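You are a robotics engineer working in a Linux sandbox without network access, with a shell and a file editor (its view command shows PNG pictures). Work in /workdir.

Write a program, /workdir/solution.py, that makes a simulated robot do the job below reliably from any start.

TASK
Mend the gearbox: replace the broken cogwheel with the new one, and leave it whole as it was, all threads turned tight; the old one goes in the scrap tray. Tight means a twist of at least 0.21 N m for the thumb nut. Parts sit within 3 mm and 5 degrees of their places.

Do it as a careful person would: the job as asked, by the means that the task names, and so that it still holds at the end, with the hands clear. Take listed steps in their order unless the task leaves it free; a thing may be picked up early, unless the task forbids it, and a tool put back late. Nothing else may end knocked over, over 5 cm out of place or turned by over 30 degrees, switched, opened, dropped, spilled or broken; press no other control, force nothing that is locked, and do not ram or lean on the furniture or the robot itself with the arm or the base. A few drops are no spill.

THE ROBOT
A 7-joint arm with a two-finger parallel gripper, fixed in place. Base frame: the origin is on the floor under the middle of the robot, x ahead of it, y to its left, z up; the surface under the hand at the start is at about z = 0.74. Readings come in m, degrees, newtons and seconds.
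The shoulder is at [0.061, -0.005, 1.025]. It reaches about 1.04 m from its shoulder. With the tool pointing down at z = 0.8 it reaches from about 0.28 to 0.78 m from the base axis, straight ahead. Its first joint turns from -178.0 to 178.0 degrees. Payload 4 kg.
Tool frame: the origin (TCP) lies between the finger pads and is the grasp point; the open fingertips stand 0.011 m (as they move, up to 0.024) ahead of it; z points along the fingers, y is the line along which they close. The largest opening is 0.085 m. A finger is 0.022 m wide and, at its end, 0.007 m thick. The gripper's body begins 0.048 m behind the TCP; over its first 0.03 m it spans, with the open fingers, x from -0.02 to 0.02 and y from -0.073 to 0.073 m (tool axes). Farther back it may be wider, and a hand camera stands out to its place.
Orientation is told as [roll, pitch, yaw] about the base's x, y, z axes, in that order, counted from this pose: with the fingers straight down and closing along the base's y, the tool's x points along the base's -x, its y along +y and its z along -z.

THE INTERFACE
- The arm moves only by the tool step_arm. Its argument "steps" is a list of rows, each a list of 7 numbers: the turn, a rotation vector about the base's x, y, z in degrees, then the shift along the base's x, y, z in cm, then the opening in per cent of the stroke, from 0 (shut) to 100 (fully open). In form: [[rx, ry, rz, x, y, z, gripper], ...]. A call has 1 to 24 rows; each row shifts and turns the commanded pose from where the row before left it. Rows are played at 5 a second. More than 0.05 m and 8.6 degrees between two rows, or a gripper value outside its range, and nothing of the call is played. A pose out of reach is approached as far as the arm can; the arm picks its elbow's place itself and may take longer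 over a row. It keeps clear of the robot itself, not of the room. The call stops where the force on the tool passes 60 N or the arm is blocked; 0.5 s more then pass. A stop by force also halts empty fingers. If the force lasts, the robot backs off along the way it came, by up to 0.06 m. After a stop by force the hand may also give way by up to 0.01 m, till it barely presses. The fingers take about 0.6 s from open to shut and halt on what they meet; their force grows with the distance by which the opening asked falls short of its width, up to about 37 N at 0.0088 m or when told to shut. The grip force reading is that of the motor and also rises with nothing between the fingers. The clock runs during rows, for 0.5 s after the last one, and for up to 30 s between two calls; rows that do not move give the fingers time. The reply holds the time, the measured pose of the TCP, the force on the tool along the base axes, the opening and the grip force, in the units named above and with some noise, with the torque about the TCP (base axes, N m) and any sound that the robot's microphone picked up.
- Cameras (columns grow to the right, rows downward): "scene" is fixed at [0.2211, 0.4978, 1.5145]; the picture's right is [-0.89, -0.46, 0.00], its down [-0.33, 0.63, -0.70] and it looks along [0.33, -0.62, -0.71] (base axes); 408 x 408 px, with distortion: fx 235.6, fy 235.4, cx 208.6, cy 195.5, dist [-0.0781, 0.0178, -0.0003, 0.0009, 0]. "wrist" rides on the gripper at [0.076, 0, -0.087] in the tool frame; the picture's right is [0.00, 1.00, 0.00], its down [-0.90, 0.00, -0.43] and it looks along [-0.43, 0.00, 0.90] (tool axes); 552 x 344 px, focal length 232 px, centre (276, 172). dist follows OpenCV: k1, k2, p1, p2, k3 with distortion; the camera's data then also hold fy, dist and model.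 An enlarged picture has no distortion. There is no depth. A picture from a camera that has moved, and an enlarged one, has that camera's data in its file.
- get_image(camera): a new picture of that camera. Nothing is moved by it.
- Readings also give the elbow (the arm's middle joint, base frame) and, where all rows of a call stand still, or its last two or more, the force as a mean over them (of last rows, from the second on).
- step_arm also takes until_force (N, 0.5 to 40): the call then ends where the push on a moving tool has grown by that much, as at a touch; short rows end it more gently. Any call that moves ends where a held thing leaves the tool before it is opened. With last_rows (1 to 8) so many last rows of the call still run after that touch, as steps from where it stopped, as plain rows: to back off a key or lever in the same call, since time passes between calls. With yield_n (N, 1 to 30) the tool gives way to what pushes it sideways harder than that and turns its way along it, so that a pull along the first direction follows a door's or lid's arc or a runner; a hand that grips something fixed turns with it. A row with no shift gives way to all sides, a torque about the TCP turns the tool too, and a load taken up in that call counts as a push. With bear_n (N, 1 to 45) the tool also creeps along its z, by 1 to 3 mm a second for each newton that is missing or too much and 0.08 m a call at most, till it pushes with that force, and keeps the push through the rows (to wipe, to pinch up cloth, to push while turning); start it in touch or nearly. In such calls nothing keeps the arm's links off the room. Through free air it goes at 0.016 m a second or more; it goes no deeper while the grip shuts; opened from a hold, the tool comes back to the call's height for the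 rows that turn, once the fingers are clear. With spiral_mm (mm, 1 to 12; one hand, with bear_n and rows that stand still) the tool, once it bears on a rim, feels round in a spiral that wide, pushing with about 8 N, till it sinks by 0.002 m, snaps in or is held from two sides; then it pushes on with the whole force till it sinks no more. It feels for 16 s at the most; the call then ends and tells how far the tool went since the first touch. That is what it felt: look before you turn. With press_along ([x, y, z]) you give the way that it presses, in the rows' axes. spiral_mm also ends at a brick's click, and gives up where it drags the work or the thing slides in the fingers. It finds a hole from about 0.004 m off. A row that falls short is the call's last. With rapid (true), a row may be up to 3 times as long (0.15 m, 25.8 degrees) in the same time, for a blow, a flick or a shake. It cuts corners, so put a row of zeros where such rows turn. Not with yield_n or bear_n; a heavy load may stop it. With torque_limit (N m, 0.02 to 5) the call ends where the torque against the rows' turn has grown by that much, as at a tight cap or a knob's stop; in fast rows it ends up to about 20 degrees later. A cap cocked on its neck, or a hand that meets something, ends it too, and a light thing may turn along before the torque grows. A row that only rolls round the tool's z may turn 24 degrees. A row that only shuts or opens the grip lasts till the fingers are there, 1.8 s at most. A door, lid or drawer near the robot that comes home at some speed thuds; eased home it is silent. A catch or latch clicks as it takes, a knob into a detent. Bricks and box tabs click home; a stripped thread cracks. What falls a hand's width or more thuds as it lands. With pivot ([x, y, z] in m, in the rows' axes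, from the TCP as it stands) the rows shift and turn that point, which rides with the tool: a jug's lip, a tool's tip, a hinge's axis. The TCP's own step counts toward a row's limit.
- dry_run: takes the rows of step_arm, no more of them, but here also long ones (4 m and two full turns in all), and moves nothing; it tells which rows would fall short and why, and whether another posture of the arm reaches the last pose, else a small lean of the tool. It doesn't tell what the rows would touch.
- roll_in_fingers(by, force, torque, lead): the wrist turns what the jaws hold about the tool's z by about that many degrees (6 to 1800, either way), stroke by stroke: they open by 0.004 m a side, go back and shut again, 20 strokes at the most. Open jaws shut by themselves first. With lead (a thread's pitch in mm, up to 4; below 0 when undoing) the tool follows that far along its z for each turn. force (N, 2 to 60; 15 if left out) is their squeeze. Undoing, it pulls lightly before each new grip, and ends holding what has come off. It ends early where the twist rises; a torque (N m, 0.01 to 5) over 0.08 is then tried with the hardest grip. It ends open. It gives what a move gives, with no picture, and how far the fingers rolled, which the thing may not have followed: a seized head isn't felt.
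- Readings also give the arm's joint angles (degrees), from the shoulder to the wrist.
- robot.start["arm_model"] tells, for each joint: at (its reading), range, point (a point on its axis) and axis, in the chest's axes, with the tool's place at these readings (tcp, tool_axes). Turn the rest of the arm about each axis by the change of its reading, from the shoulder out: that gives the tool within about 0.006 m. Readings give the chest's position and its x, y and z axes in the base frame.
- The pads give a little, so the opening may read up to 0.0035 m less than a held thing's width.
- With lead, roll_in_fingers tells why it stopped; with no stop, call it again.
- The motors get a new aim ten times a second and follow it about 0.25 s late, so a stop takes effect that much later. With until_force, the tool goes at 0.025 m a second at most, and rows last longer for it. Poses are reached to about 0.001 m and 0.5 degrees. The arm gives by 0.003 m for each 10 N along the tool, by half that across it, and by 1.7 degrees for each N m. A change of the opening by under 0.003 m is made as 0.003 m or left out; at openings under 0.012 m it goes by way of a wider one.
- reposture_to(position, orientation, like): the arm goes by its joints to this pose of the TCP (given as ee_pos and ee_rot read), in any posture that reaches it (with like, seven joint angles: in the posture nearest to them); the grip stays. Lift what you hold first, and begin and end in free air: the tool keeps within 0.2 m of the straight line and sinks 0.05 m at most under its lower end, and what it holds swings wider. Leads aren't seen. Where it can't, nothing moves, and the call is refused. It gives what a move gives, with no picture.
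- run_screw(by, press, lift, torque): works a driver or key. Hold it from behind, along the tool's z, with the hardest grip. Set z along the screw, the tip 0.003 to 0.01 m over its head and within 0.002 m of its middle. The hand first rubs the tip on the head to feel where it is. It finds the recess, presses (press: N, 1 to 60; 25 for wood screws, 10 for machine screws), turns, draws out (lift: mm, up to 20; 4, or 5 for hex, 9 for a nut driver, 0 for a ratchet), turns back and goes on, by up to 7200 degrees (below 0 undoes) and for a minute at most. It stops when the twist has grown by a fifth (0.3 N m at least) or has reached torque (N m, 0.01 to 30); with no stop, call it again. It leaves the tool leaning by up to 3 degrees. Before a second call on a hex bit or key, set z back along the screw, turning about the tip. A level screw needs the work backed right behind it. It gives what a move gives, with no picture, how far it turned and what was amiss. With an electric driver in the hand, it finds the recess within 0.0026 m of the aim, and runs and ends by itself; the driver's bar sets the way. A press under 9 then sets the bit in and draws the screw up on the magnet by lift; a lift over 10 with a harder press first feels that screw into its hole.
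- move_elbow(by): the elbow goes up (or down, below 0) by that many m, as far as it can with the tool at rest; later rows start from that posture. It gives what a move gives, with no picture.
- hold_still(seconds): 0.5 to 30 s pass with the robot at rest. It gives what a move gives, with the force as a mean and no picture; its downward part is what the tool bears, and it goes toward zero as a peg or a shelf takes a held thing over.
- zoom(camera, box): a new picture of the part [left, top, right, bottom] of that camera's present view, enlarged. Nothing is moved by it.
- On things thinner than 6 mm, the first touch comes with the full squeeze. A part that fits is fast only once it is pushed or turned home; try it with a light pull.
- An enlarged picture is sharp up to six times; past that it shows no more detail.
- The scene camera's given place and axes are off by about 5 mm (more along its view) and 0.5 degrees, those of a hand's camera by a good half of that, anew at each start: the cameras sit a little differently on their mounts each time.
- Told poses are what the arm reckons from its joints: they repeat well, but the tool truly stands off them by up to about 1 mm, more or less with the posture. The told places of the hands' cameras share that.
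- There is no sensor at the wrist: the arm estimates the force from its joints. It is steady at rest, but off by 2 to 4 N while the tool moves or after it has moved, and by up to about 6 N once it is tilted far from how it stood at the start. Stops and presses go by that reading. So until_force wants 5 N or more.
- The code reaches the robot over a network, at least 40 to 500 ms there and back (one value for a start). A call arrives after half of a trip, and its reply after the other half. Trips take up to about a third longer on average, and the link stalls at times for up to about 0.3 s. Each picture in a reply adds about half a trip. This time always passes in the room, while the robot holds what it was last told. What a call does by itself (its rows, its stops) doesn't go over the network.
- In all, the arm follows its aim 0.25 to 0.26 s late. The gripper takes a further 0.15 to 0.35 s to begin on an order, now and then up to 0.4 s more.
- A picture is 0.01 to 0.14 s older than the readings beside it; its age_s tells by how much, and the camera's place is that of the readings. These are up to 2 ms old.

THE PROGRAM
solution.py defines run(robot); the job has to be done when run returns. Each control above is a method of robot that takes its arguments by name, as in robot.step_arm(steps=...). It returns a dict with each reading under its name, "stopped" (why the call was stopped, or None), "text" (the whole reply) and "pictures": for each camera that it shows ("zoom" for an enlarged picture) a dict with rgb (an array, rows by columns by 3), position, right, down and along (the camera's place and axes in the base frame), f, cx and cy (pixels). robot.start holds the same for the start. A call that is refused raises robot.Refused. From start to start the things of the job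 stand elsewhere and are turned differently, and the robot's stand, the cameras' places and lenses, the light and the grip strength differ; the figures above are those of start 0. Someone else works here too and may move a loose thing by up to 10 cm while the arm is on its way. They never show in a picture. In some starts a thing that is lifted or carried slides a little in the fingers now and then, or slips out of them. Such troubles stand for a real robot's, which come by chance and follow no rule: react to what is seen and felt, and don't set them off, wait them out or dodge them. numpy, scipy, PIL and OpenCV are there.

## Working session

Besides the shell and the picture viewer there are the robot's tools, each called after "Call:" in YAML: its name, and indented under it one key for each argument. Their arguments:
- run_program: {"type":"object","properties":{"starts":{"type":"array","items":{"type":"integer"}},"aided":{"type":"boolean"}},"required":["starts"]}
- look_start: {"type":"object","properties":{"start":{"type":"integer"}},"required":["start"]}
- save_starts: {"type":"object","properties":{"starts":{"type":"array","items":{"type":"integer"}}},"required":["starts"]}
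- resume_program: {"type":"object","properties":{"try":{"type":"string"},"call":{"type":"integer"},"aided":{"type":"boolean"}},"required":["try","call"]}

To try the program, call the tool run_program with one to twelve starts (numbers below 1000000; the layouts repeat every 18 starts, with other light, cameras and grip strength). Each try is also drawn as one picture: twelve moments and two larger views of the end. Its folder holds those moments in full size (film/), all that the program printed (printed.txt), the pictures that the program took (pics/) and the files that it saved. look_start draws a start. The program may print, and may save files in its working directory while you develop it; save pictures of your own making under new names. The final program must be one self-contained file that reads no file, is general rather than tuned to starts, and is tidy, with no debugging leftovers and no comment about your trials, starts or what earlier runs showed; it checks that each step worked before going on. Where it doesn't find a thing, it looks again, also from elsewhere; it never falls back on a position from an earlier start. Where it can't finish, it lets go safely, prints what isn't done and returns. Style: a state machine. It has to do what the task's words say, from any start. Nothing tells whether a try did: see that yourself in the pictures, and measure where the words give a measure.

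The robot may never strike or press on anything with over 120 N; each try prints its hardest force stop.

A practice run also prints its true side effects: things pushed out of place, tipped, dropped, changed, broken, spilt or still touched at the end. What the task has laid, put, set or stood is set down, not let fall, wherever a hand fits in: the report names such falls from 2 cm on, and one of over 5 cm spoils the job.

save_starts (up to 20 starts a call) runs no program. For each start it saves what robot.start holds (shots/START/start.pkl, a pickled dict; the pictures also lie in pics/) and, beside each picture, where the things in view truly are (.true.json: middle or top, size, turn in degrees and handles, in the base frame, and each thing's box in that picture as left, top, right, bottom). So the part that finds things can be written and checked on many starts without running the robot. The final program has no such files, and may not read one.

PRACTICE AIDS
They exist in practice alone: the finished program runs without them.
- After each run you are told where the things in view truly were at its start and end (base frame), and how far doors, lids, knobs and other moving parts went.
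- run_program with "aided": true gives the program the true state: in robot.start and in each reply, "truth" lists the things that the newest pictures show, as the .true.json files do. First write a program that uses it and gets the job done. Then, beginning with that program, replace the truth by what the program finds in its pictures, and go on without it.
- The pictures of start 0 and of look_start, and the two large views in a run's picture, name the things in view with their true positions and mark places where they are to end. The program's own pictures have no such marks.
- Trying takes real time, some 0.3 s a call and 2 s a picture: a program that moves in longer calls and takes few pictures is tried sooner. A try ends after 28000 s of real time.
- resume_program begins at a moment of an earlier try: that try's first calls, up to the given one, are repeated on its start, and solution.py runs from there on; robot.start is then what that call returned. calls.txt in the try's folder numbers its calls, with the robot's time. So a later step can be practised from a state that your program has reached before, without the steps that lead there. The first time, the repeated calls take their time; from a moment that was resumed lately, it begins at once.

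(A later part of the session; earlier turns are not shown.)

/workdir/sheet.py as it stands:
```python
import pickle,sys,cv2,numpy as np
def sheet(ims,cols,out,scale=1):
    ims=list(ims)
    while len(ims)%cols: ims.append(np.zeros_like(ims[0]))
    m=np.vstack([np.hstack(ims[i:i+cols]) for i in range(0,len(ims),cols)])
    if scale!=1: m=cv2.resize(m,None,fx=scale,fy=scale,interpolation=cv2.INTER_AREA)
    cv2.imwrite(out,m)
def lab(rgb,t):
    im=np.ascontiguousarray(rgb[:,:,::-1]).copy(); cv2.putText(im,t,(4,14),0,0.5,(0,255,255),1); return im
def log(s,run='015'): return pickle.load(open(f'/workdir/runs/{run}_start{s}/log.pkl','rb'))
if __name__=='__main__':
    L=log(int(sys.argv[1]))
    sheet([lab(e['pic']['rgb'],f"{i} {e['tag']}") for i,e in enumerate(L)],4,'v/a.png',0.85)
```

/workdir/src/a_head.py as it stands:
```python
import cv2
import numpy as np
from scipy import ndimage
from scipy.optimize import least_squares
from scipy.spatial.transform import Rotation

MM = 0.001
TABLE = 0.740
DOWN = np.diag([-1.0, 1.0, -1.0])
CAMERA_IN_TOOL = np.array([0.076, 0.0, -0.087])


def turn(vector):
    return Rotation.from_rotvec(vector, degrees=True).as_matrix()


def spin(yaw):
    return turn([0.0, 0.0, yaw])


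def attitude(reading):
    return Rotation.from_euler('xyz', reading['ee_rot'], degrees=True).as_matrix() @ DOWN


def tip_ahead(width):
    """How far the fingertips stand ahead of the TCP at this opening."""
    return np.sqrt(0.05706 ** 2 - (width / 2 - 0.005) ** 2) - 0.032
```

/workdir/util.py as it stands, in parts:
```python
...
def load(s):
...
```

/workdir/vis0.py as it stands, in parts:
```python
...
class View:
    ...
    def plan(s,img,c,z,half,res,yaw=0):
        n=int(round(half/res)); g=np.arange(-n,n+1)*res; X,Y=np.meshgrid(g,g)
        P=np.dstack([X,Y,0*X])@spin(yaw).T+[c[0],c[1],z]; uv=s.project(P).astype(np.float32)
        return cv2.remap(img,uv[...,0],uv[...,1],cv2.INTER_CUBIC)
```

View /workdir/v/a.png

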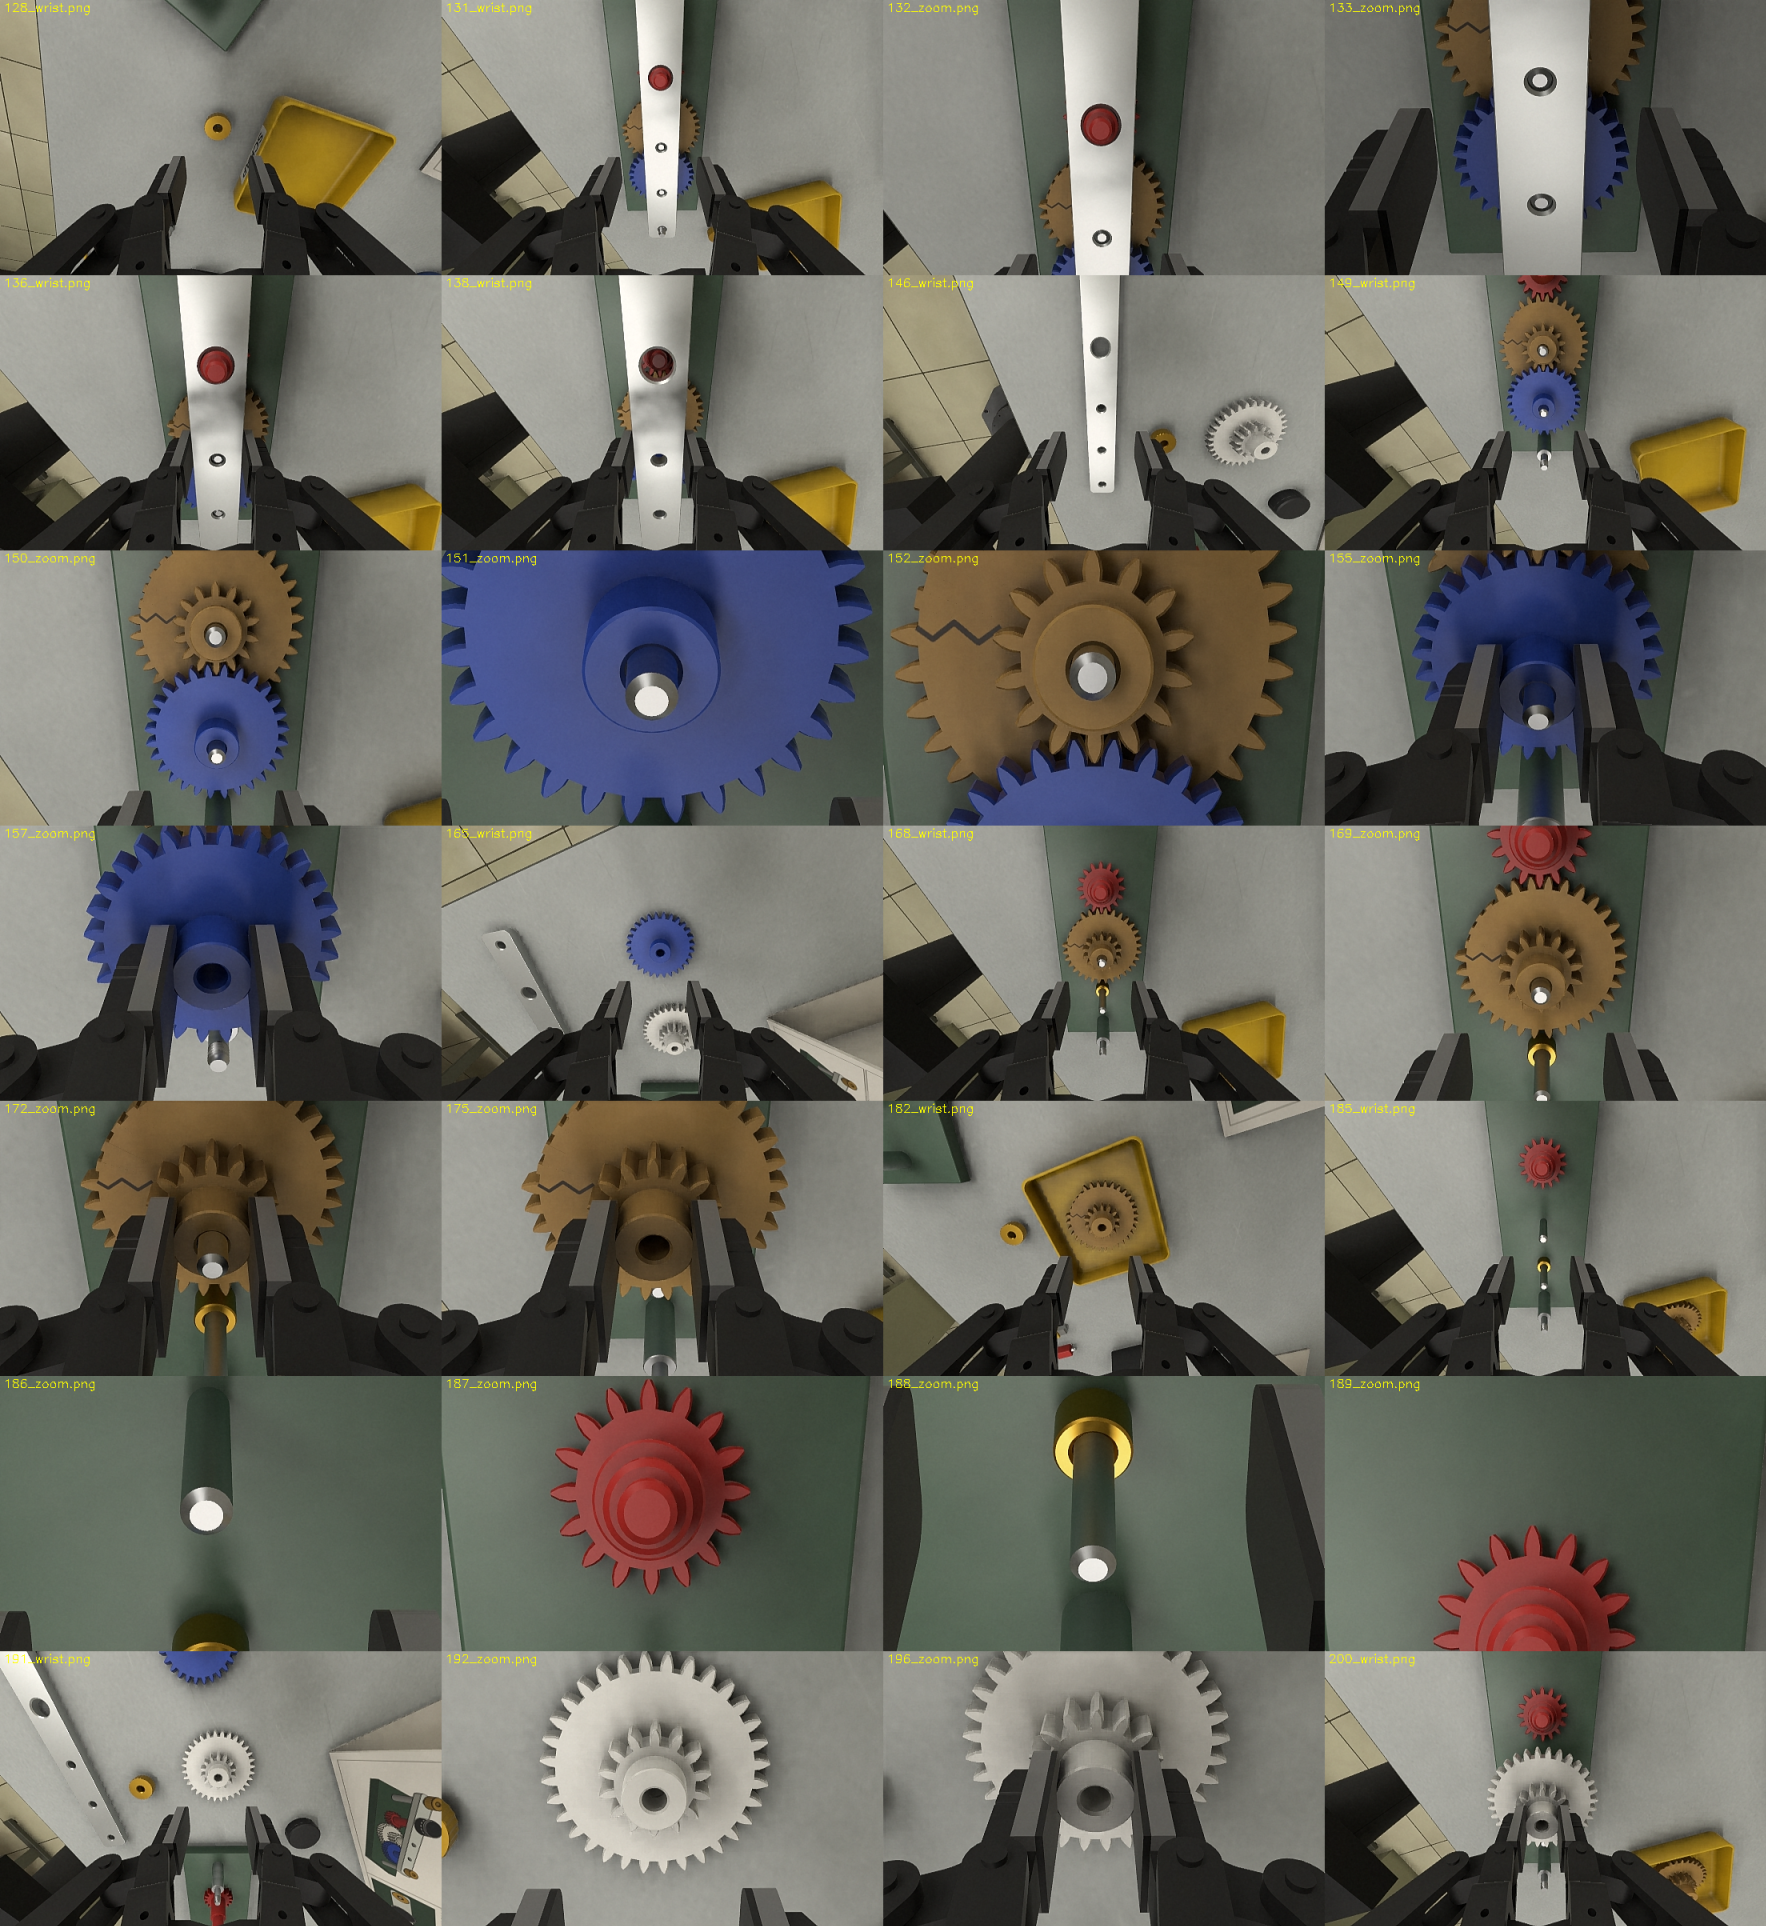

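```bash
cd /workdir && cat >> vis0.py <<'E'
import json
def filepic(path,width=0.04,wrist=None):
    d=json.load(open(path+'.json')); d['rgb']=cv2.imread(path+'.png')[:,:,::-1].copy()
    w=json.load(open(wrist+'.json')) if wrist else d
    Rc=np.array([w['right'],w['down'],w['along']]); T=np.array([[0,1,0],[-0.9028,0,-0.430],[-0.430,0,0.9028]])
    R=Rc.T@T; rd=dict(ee_rot=Rotation.from_matrix(R@DOWN).as_euler('xyz',degrees=True),ee_pos=np.array(w['position'])-R@[0.0763,0,-0.0865],width=width)
    return d,rd
def grid(im,res,step=0.005):
    im=np.ascontiguousarray((np.clip(im,0,1)*255).astype(np.uint8)[:,:,::-1]); n=im.shape[0]//2
    for k in range(-20,21):
        p=int(round(n+k*step/res))
        cv2.line(im,(p,n-3),(p,n+3),(0,255,255),1); cv2.line(im,(n-3,p),(n+3,p),(0,255,255),1)
    return im
E
python3 - <<'E'
exec(open('/workdir/vis0.py').read())
from sheet import *
L=log(1); out=[]
def T(e,n): return [t for t in e['truth'] if t['name']==n and 'centre' in t]
def tool_yaw(v): return np.degrees(np.arctan2(-v.R[1,0],-v.R[0,0]))
for i,n,z,half in ((16,'thumb nut',0.821,0.02),(14,'hand wheel',0.756,0.03),(19,'cogwheel',0.777,0.02),(19,'cogwheel',0.750,0.05),(17,'pinion gear',0.806,0.02),(22,'scrap tray',0.770,0.1)):
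    e=L[i]; v=View(e['pic'],e); c=min(T(e,n),key=lambda t:np.linalg.norm(np.array(t['centre'])-v.tcp))['centre']
    out.append(grid(v.plan(v.rgb,c,z,half,half/250,tool_yaw(v) if i!=22 else 0),half/250,0.005 if half<0.08 else 0.01))
sheet(out,3,'v/a.png')
E
```

```text
(no output)
```

View /workdir/v/a.png

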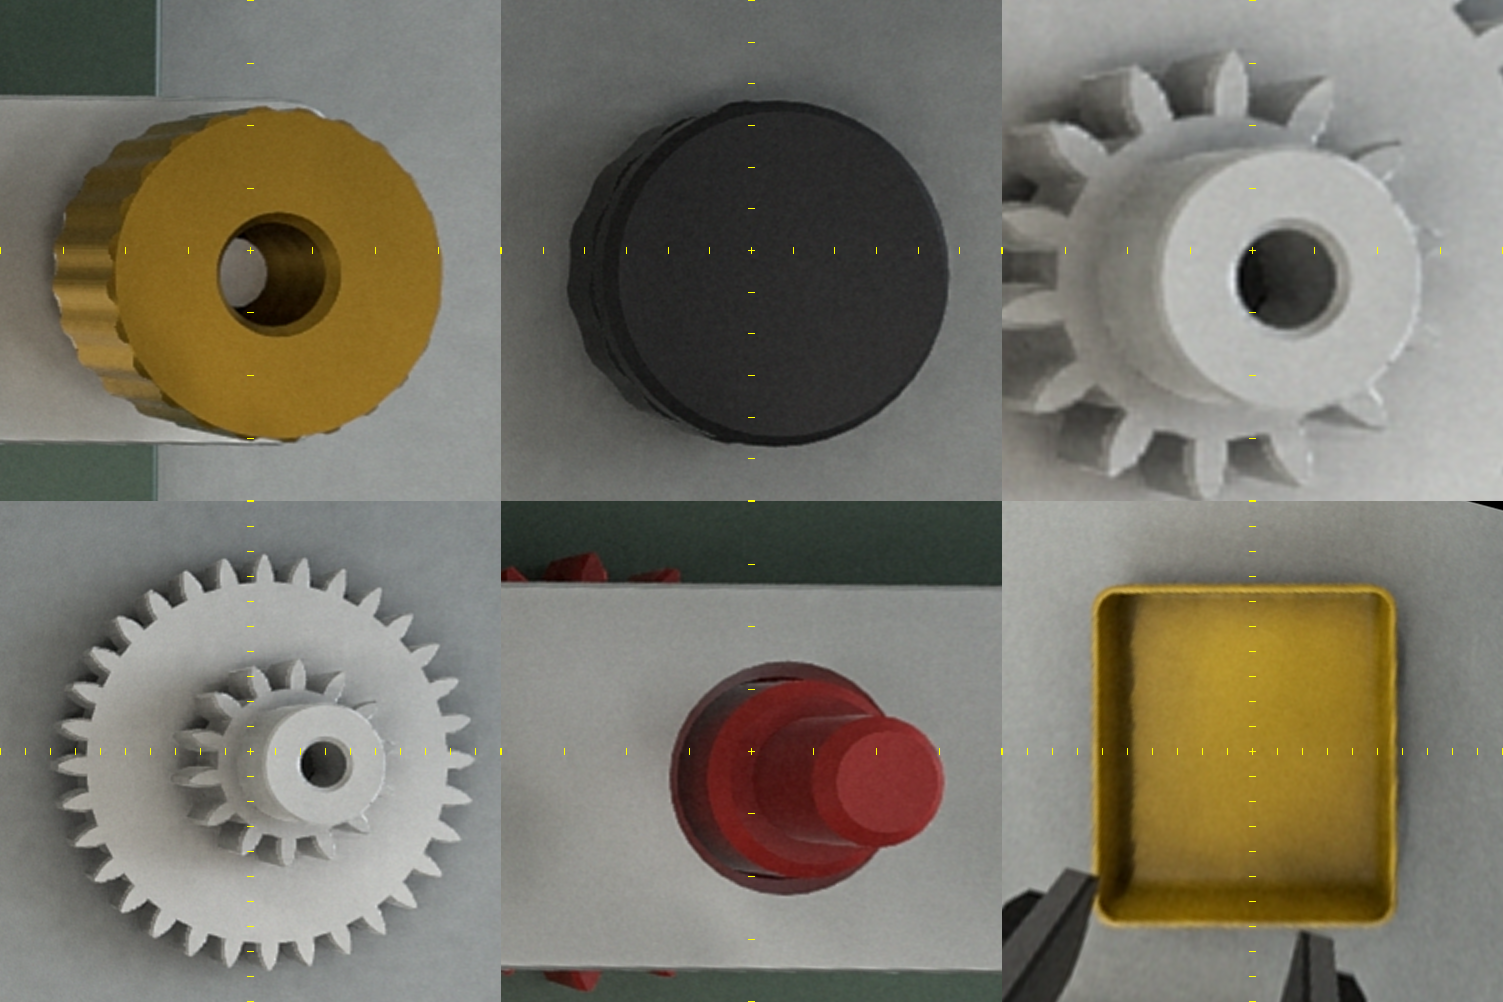

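```bash
cd /workdir && cat > src/b_shapes.py <<'E'


# Shapes are lists of edge points: x, y, z over the foot, outward normal, and the side on which the
# edge shows (ALWAYS, NEAR: where its wall faces the camera, FAR: where it faces away).
ALWAYS, NEAR, FAR = 0, 1, -1


def ring(radius, z, at=0.0, side=ALWAYS, count=40):
    angle = np.arange(count) * 2 * np.pi / count
    c, s = np.cos(angle), np.sin(angle)
    return np.c_[(at + radius * c) * MM, radius * s * MM, np.full(count, z * MM), c, s, np.full(count, side)]


def rectangle(length, width, z, side=ALWAYS, corner=6.0):
    rows = []
    for sign in (1, -1):
        rows += [[x * MM, sign * width / 2 * MM, z * MM, 0, sign, side]
                 for x in np.linspace(corner - length / 2, length / 2 - corner, int(length / 6))]
        rows += [[sign * length / 2 * MM, y * MM, z * MM, sign, 0, side]
                 for y in np.linspace(corner - width / 2, width / 2 - corner, int(width / 4))]
    return np.array(rows)


def teeth(count, z):
    pitch = 1.25 * count
    tooth = [(pitch - 1.6, 1.6, 0.05), (pitch + 0.8, 1.1, 0.35)]
    rows = []
    for k in range(count):
        frame = spin(360 * k / count)[:2, :2]
        for radius, half, slope in tooth:
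            rows += [[*(frame @ [radius * MM, sign * half * MM]), z * MM,
                      *(frame @ [slope, sign * np.sqrt(1 - slope ** 2)]), ALWAYS] for sign in (1, -1)]
        gap = spin(360 * (k + 0.5) / count)[:2, 0]
        rows.append([*(gap * (pitch - 3.1) * MM), z * MM, *gap, ALWAYS])
    return np.array(rows)


def shifted(edges, along, up):
    return edges + [along * MM, 0, up * MM, 0, 0, 0]
E
cat > src/c_view.py <<'E'


class Pose:
    """Where a thing's foot is and how it is turned; `score` is the share of its edges that were seen."""

    def __init__(self, at, yaw=0.0, tilt=(0.0, 0.0), score=0.0):
        self.at, self.yaw, self.tilt, self.score = np.array(at, float), float(yaw), np.array(tilt, float), score

    @property
    def axes(self):
        return turn([*self.tilt, 0.0]) @ spin(self.yaw)

    def point(self, along, up=0.0, across=0.0):
        return self.at + self.axes @ np.array([along, across, up]) * MM


class View:
    """A picture of the hand's camera. `mount` corrects the camera's seat: mm and degrees in tool axes."""

    def __init__(self, picture, reading, mount):
        self.rgb = np.asarray(picture['rgb'], np.float32) / 255
        self.smooth = cv2.GaussianBlur(self.rgb, (0, 0), 0.8)
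        self.f, self.centre = picture['f'], np.array([picture['cx'], picture['cy']]) - 0.5
        self.told = np.array(picture['position']), np.array([picture[k] for k in ('right', 'down', 'along')])
        self.tool = attitude(reading)
        self.tcp = self.told[0] - self.tool @ CAMERA_IN_TOOL
        self.seat(mount)
        self.clear = self.beside_fingers(reading['width'])

    def seat(self, mount):
        self.eye = self.told[0] + self.tool @ mount[:3] * MM
        self.axes = self.told[1] @ turn(self.tool @ mount[3:]).T

    def project(self, points):
        q = (points - self.eye) @ self.axes.T
        return self.centre + self.f * q[..., :2] / np.maximum(q[..., 2:], 0.01)

    def beside_fingers(self, width):
        mask = np.ones(self.rgb.shape[:2], np.uint8)
        half, tip = width / 2, tip_ahead(width) + 0.0015
        sections = [(0.0125, half - 0.001, half + 0.009, tip), (0.0125, half - 0.001, half + 0.012, tip - 0.02),
                    (0.016, half - 0.001, half + 0.03, tip - 0.04), (0.022, 0.008, 0.075, -0.05)]
        for sign in (1, -1):
            for pair in zip(sections, sections[1:]):
                corners = [[x, sign * y, z] for dx, y0, y1, z in pair for x in (dx, -dx) for y in (y0, y1)]
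                pixels = self.project(self.tcp + np.array(corners) @ self.tool.T)
                cv2.fillConvexPoly(mask, cv2.convexHull(pixels.astype(np.int32)), 0)
        mask[:2] = mask[-2:] = mask[:, :2] = mask[:, -2:] = 0
        return mask

    @staticmethod
    def read(image, pixels, how=cv2.INTER_LINEAR):
        grid = np.asarray(pixels, np.float32)
        if grid.ndim == 2:
            return cv2.remap(image, grid[None], None, how)[0]
        return cv2.remap(image, grid, None, how)

    def sees(self, pixels):
        return self.read(self.clear, pixels, cv2.INTER_NEAREST) > 0

    def pixel_size(self, point):
        return max((point - self.eye) @ self.axes[2], 0.05) / self.f

    def plan(self, xs, ys, z):
        """The picture laid flat on the level z, rows along y and columns along x, and where it is valid."""
        points = np.dstack([*np.meshgrid(xs, ys), np.full((len(ys), len(xs)), z)])
        blur = 0.5 * (xs[1] - xs[0]) / self.pixel_size(points[len(ys) // 2, len(xs) // 2])
        pixels = self.project(points)
        return self.read(cv2.GaussianBlur(self.rgb, (0, 0), float(np.clip(blur, 0.4, 6))), pixels), self.sees(pixels)

    def showing(self, edges, pose):
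        """The points and normals of those edges that face this camera, in the base frame."""
        points = pose.at + edges[:, :3] @ pose.axes.T
        normals = edges[:, 3:5] @ pose.axes[:, :2].T
        facing = np.sum((self.eye - points) * normals, axis=1) > 0
        return points, normals, (edges[:, 5] == ALWAYS) | (facing == (edges[:, 5] == NEAR))

    def trace(self, edges, pose, reach):
        """Looks across each edge for the strongest step in colour within `reach`."""
        points, normals, shown = self.showing(edges, pose)
        pixels = self.project(points)
        index = np.flatnonzero(shown & self.sees(pixels))
        if len(index) < 8:
            return None
        points, pixels = points[index], pixels[index]
        along = self.project(points + np.cross(pose.axes[:, 2], normals[index]) * 0.2 * MM) - pixels
        along /= np.linalg.norm(along, axis=1, keepdims=True) + 1e-9
        across = along[:, ::-1] * [1, -1]
        size = np.maximum((points - self.eye) @ self.axes[2], 0.05) / self.f
        span = np.maximum(reach / size, 1.5)
        offsets = np.linspace(-1, 1, 25) * span[:, None]
        line = pixels[:, None] + offsets[..., None] * across[:, None]

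        def step(direction):
            ahead, behind = (self.read(self.smooth, line + s * direction[:, None]) for s in (1, -1))
            return np.linalg.norm(ahead - behind, axis=2)

        strength = np.maximum(step(across) - 0.7 * step(along), 0) * self.sees(line)
        peak = np.zeros_like(strength)
        peak[:, 1:-1] = strength[:, 1:-1] * ((strength[:, 1:-1] >= strength[:, 2:])
                                             & (strength[:, 1:-1] > strength[:, :-2]))
        best = np.clip(np.argmax(np.sqrt(peak) * np.exp(-np.linspace(-1, 1, 25) ** 2), axis=1), 1, 23)
        rows = np.arange(len(best))
        a, b, c = (strength[rows, best + k] for k in (-1, 0, 1))
        offset = offsets[rows, best] + np.clip(0.5 * (a - c) / np.minimum(a - 2 * b + c, -1e-6), -1, 1) * span / 12
        weight = np.clip((peak[rows, best] - 0.012) / 0.04, 0, 1)
        return index, pixels + offset[:, None] * across, across, weight, size
E
cat > src/d_fit.py <<'E'


def fit(views, edges, pose, freedom, mount=None, reaches=(2.0, 1.2, 0.8, 0.6)):
    """Draws a shape's edges onto those in the pictures.

    `freedom` gives how far x, y, z (mm), the two tilts and the yaw (degrees) may be off, 0 for fixed.
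    With `mount`, the camera's seat is solved for as well, and is changed in place.
    """
    spread = np.r_[freedom, MOUNT_SPREAD * (mount is not None)]
    free = np.flatnonzero(spread)
    x = np.r_[np.zeros(6), np.zeros(6) if mount is None else mount]

    def posed(x):
        if mount is not None:
            for view in views:
                view.seat(x[6:])
        return Pose(pose.at + x[:3] * MM, pose.yaw + x[5], pose.tilt + x[3:5])

    def misses(x):
        now = posed(x)
        points = now.at + edges[:, :3] @ now.axes.T
        return np.concatenate([np.sum((view.project(points[index]) - found) * across, axis=1) * size / MM
                               for view, (index, found, across, _, size) in traces])

    for reach in reaches:
        now = posed(x)
        traces = [(view, view.trace(edges, now, reach * MM)) for view in views]
        traces = [pair for pair in traces if pair[1] is not None]
        if not traces:
            return Pose(pose.at, pose.yaw, pose.tilt)
        weight = np.concatenate([t[3] for _, t in traces])
        grain = np.maximum(np.concatenate([t[4] for _, t in traces]) / MM * 0.5, 0.3)
        for _ in range(3):
            miss = misses(x)
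            slope = np.stack([(misses(x + 0.01 * np.eye(12)[k]) - miss) / 0.01 for k in free], axis=1)
            w = weight / (1 + (miss / np.maximum(grain, reach / 3)) ** 2) ** 2 / (2 * grain) ** 2
            x[free] -= np.linalg.solve(slope.T @ (slope * w[:, None]) + np.diag(spread[free] ** -2.0),
                                       slope.T @ (miss * w) + x[free] / spread[free] ** 2)
    result = posed(x)
    result.score = float(np.sum(weight * (np.abs(misses(x)) < 1.4 * grain)) / max(len(weight), 0.3 * len(edges)))
    if mount is not None:
        mount[:] = x[6:]
    return result


def candidates(view, edges, near, radius, yaws, cell, count=1):
    """The upright poses within `radius` of `near` at which most of a shape's edges lie on edges of the picture."""
    extent = int(np.abs(np.linalg.norm(edges[:, :2], axis=1)).max() / cell) + 2
    half = int(radius / cell) + 1
    steps = np.arange(-half - extent, half + extent + 1) * cell
    total = np.zeros((len(yaws), 2 * half + 1, 2 * half + 1), np.float32)
    for z in np.unique(edges[:, 2]):
        image, valid = view.plan(near[0] + steps, near[1] + steps, near[2] + z)
        gx, gy = (cv2.Sobel(image, -1, *order) / 4 for order in ((1, 0), (0, 1)))
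        xx, yy, xy = ((a * b).sum(axis=2) for a, b in ((gx, gx), (gy, gy), (gx, gy)))
        field = np.dstack([xx - yy, 2 * xy]) * (cv2.erode(valid.astype(np.uint8), None) / (xx + yy + 0.003))[..., None]
        level = edges[edges[:, 2] == z]
        for k, yaw in enumerate(yaws):
            points, normals, shown = view.showing(level, Pose(near, yaw))
            column, row = (np.rint((points[shown, :2] - near[:2]) / cell).astype(int) + extent).T
            nx, ny = normals[shown, :2].T
            stencil = np.zeros((2 * extent + 1, 2 * extent + 1, 2), np.float32)
            np.add.at(stencil, (row, column), np.c_[nx * nx - ny * ny, 2 * nx * ny])
            total[k] += cv2.matchTemplate(field.astype(np.float32), stencil, cv2.TM_CCORR)
    best, which = total.max(axis=0), total.argmax(axis=0)
    poses = []
    for _ in range(count):
        row, column = np.unravel_index(np.argmax(best), best.shape)
        poses.append(Pose(near + np.array([column - half, row - half, 0]) * cell, yaws[which[row, column]],
                          score=best[row, column] / len(edges)))
        cv2.circle(best, (int(column), int(row)), max(3, int(0.01 / cell)), -1e9, -1)
    return poses
E
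sed -i 's/^CAMERA_IN_TOOL.*/CAMERA_IN_TOOL = np.array([0.0763, 0.0, -0.0865])\nMOUNT_SPREAD = np.array([3.0, 3.0, 4.0, 0.4, 0.4, 0.4])/' src/a_head.py
cat > dbg.py <<'E'
import json,glob,pickle,time
for f in sorted(glob.glob('/workdir/src/[a-e]_*.py')): exec(open(f).read())
from sheet import *
def T(e,n): return [t for t in e['truth'] if t['name']==n and 'centre' in t]
def filepic(path,width=0.04,wrist=None):
    d=json.load(open(path+'.json')); d['rgb']=cv2.imread(path+'.png')[:,:,::-1].copy()
    w=json.load(open(wrist+'.json')) if wrist else d
    Rc=np.array([w['right'],w['down'],w['along']]); T=np.array([[0,1,0],[-0.9028,0,-0.430],[-0.430,0,0.9028]])
    R=Rc.T@T; rd=dict(ee_rot=Rotation.from_matrix(R@DOWN).as_euler('xyz',degrees=True),ee_pos=np.array(w['position'])-R@[0.0763,0,-0.0865],width=width)
    return d,rd
def draw(v,pairs,t='',k=1):
    im=(v.rgb[:,:,::-1]*255).astype(np.uint8).copy(); m=cv2.morphologyEx(v.clear,cv2.MORPH_GRADIENT,np.ones((2,2),np.uint8))>0; im[m]=(255,0,255)
    if k!=1: im=cv2.resize(im,None,fx=k,fy=k,interpolation=cv2.INTER_CUBIC)
    for e,p in pairs:
        P,N,sh=v.showing(e,p)
        for q in v.project(P[sh]):
            if abs(q).max()<2000: cv2.circle(im,tuple(np.rint(((q+.5)*k-.5)*16).astype(int)),12,(0,255,0) ,-1,cv2.LINE_AA,4)
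    cv2.putText(im,t,(4,14),0,0.5,(0,255,255),1); return im
def flat(v,c,z,half,n=250,yaw=0):
    g=np.arange(-n,n+1)*half/n; X,Y=np.meshgrid(g,g); return v.read(v.rgb,v.project(np.dstack([X,Y,0*X])@spin(yaw).T+[c[0],c[1],z]),cv2.INTER_CUBIC)
E
cat > t1.py <<'E'
from dbg import *
PLATE=np.vstack([rectangle(276,100,18,FAR),rectangle(276,100,0,NEAR)])
BAR=np.vstack([rectangle(260,32,10),ring(5,10,8.4,count=16),ring(5,10,61.2,count=16)])
NUT=np.vstack([ring(13.4,15),ring(5,15,count=20)])
WHEEL=np.vstack([ring(21.2,14.5,side=FAR),ring(19.7,16,side=NEAR)])
BOX=np.vstack([PLATE,shifted(BAR,0,56),shifted(NUT,-115,66),shifted(NUT,115,66),shifted(WHEEL,-52.2,70)])
if __name__=='__main__':
  out=[]; mounts={}
  for s in (1,3,5,7,10,14,15,16):
    L=log(s); b=T(L[4],'gearbox base')[0]; m=np.zeros(6); t0=time.time()
    vs=[View(L[i]['pic'],L[i],m) for i in (4,6,8)]
    p=fit(vs,BOX,Pose([*b['centre'][:2],TABLE],b['yaw']),[20,20,0,0,0,5],m,(6,5,4,3,2,1.5,1,1))
    print(s,np.round((p.at[:2]-b['centre'][:2])*1000,1),round(p.yaw-b['yaw'],2),round(p.score,2),m.round(2),round(time.time()-t0,2),end=' | ')
    for v in vs:
        q=fit([v],BOX,p,[20,20,5,0,0,5]); print(np.round((q.at-p.at)*1000,1),round(q.yaw-p.yaw,2),end=' ')
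    print(); mounts[s]=(m,p.at,p.yaw)
    if s in (1,10): out+=[draw(v,[(BOX,p)],k=1.5) for v in vs[:2]]+[draw(View(L[i]['pic'],L[i],m),[(BOX,p)],k=1.5) for i in (7,11)]
  sheet(out,2,'v/a.png'); pickle.dump(mounts,open('mounts.pkl','wb'))
E
python3 t1.py
```

```text
1 [ 0.3 -1. ] 0.28 0.78 [ 6.26 -2.44 -4.76  0.06 -0.04  0.06] 0.09 | [ 0.  -0.1 -0. ] -0.0 [0.  0.1 0. ] -0.02 [-0.  -0.1  0.1] 0.04 
3 [-0.5  0.5] -0.22 0.79 [ 3.87 -1.88  0.1  -0.14  0.11  0.04] 0.07 | [0.  0.1 0. ] 0.01 [-0.1  0.  -0.1] 0.03 [ 0. -0. -0.] -0.04 
5 [ 0.1 -0.2] 0.06 0.83 [ 2.83 -1.5   1.76 -0.11 -0.48  0.04] 0.07 | [0.  0.  0.2] -0.04 [-0.1 -0.  -0.2] 0.04 [ 0.  -0.1  0.1] 0.03 
7 [ 0.7 -0.1] -0.0 0.74 [-3.79  0.98  2.31  0.18 -0.1  -0.03] 0.07 | [ 0.1 -0.  -0.1] -0.02 [0.1 0.1 0.4] 0.05 [-0.1 -0.  -0.2] -0.04 
10 [-0.   0.4] -0.51 0.68 [-0.53  1.07  0.13  0.01 -0.19 -0.03] 0.07 | [-0.1  0.   0.1] -0.07 [ 0.1 -0.   0.1] -0.0 [-0.   0.1 -0.1] 0.04 
14 [-0.7  0.4] 0.22 0.78 [-1.39 -1.61  3.03  0.01 -0.15  0.04] 0.08 | [0.  0.1 0. ] -0.01 [-0.   0.1  0.1] -0.0 [ 0.  -0.1 -0.1] -0.02 
15 [-0.4  0.4] -0.09 0.79 [-3.04  0.65 -0.35  0.11  0.33 -0.02] 0.08 | [ 0.  -0.1 -0.2] 0.06 [ 0.2 -0.   0.4] 0.0 [-0.1  0.  -0.1] -0.02 
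16 [-0.6  0.6] 0.06 0.77 [ 2.48  0.77 -0.97 -0.34 -0.11 -0.02] 0.07 | [0.1 0.  0.1] 0.01 [-0.1  0.1 -0.1] 0.03 [ 0.  -0.1  0. ] -0.05 
```

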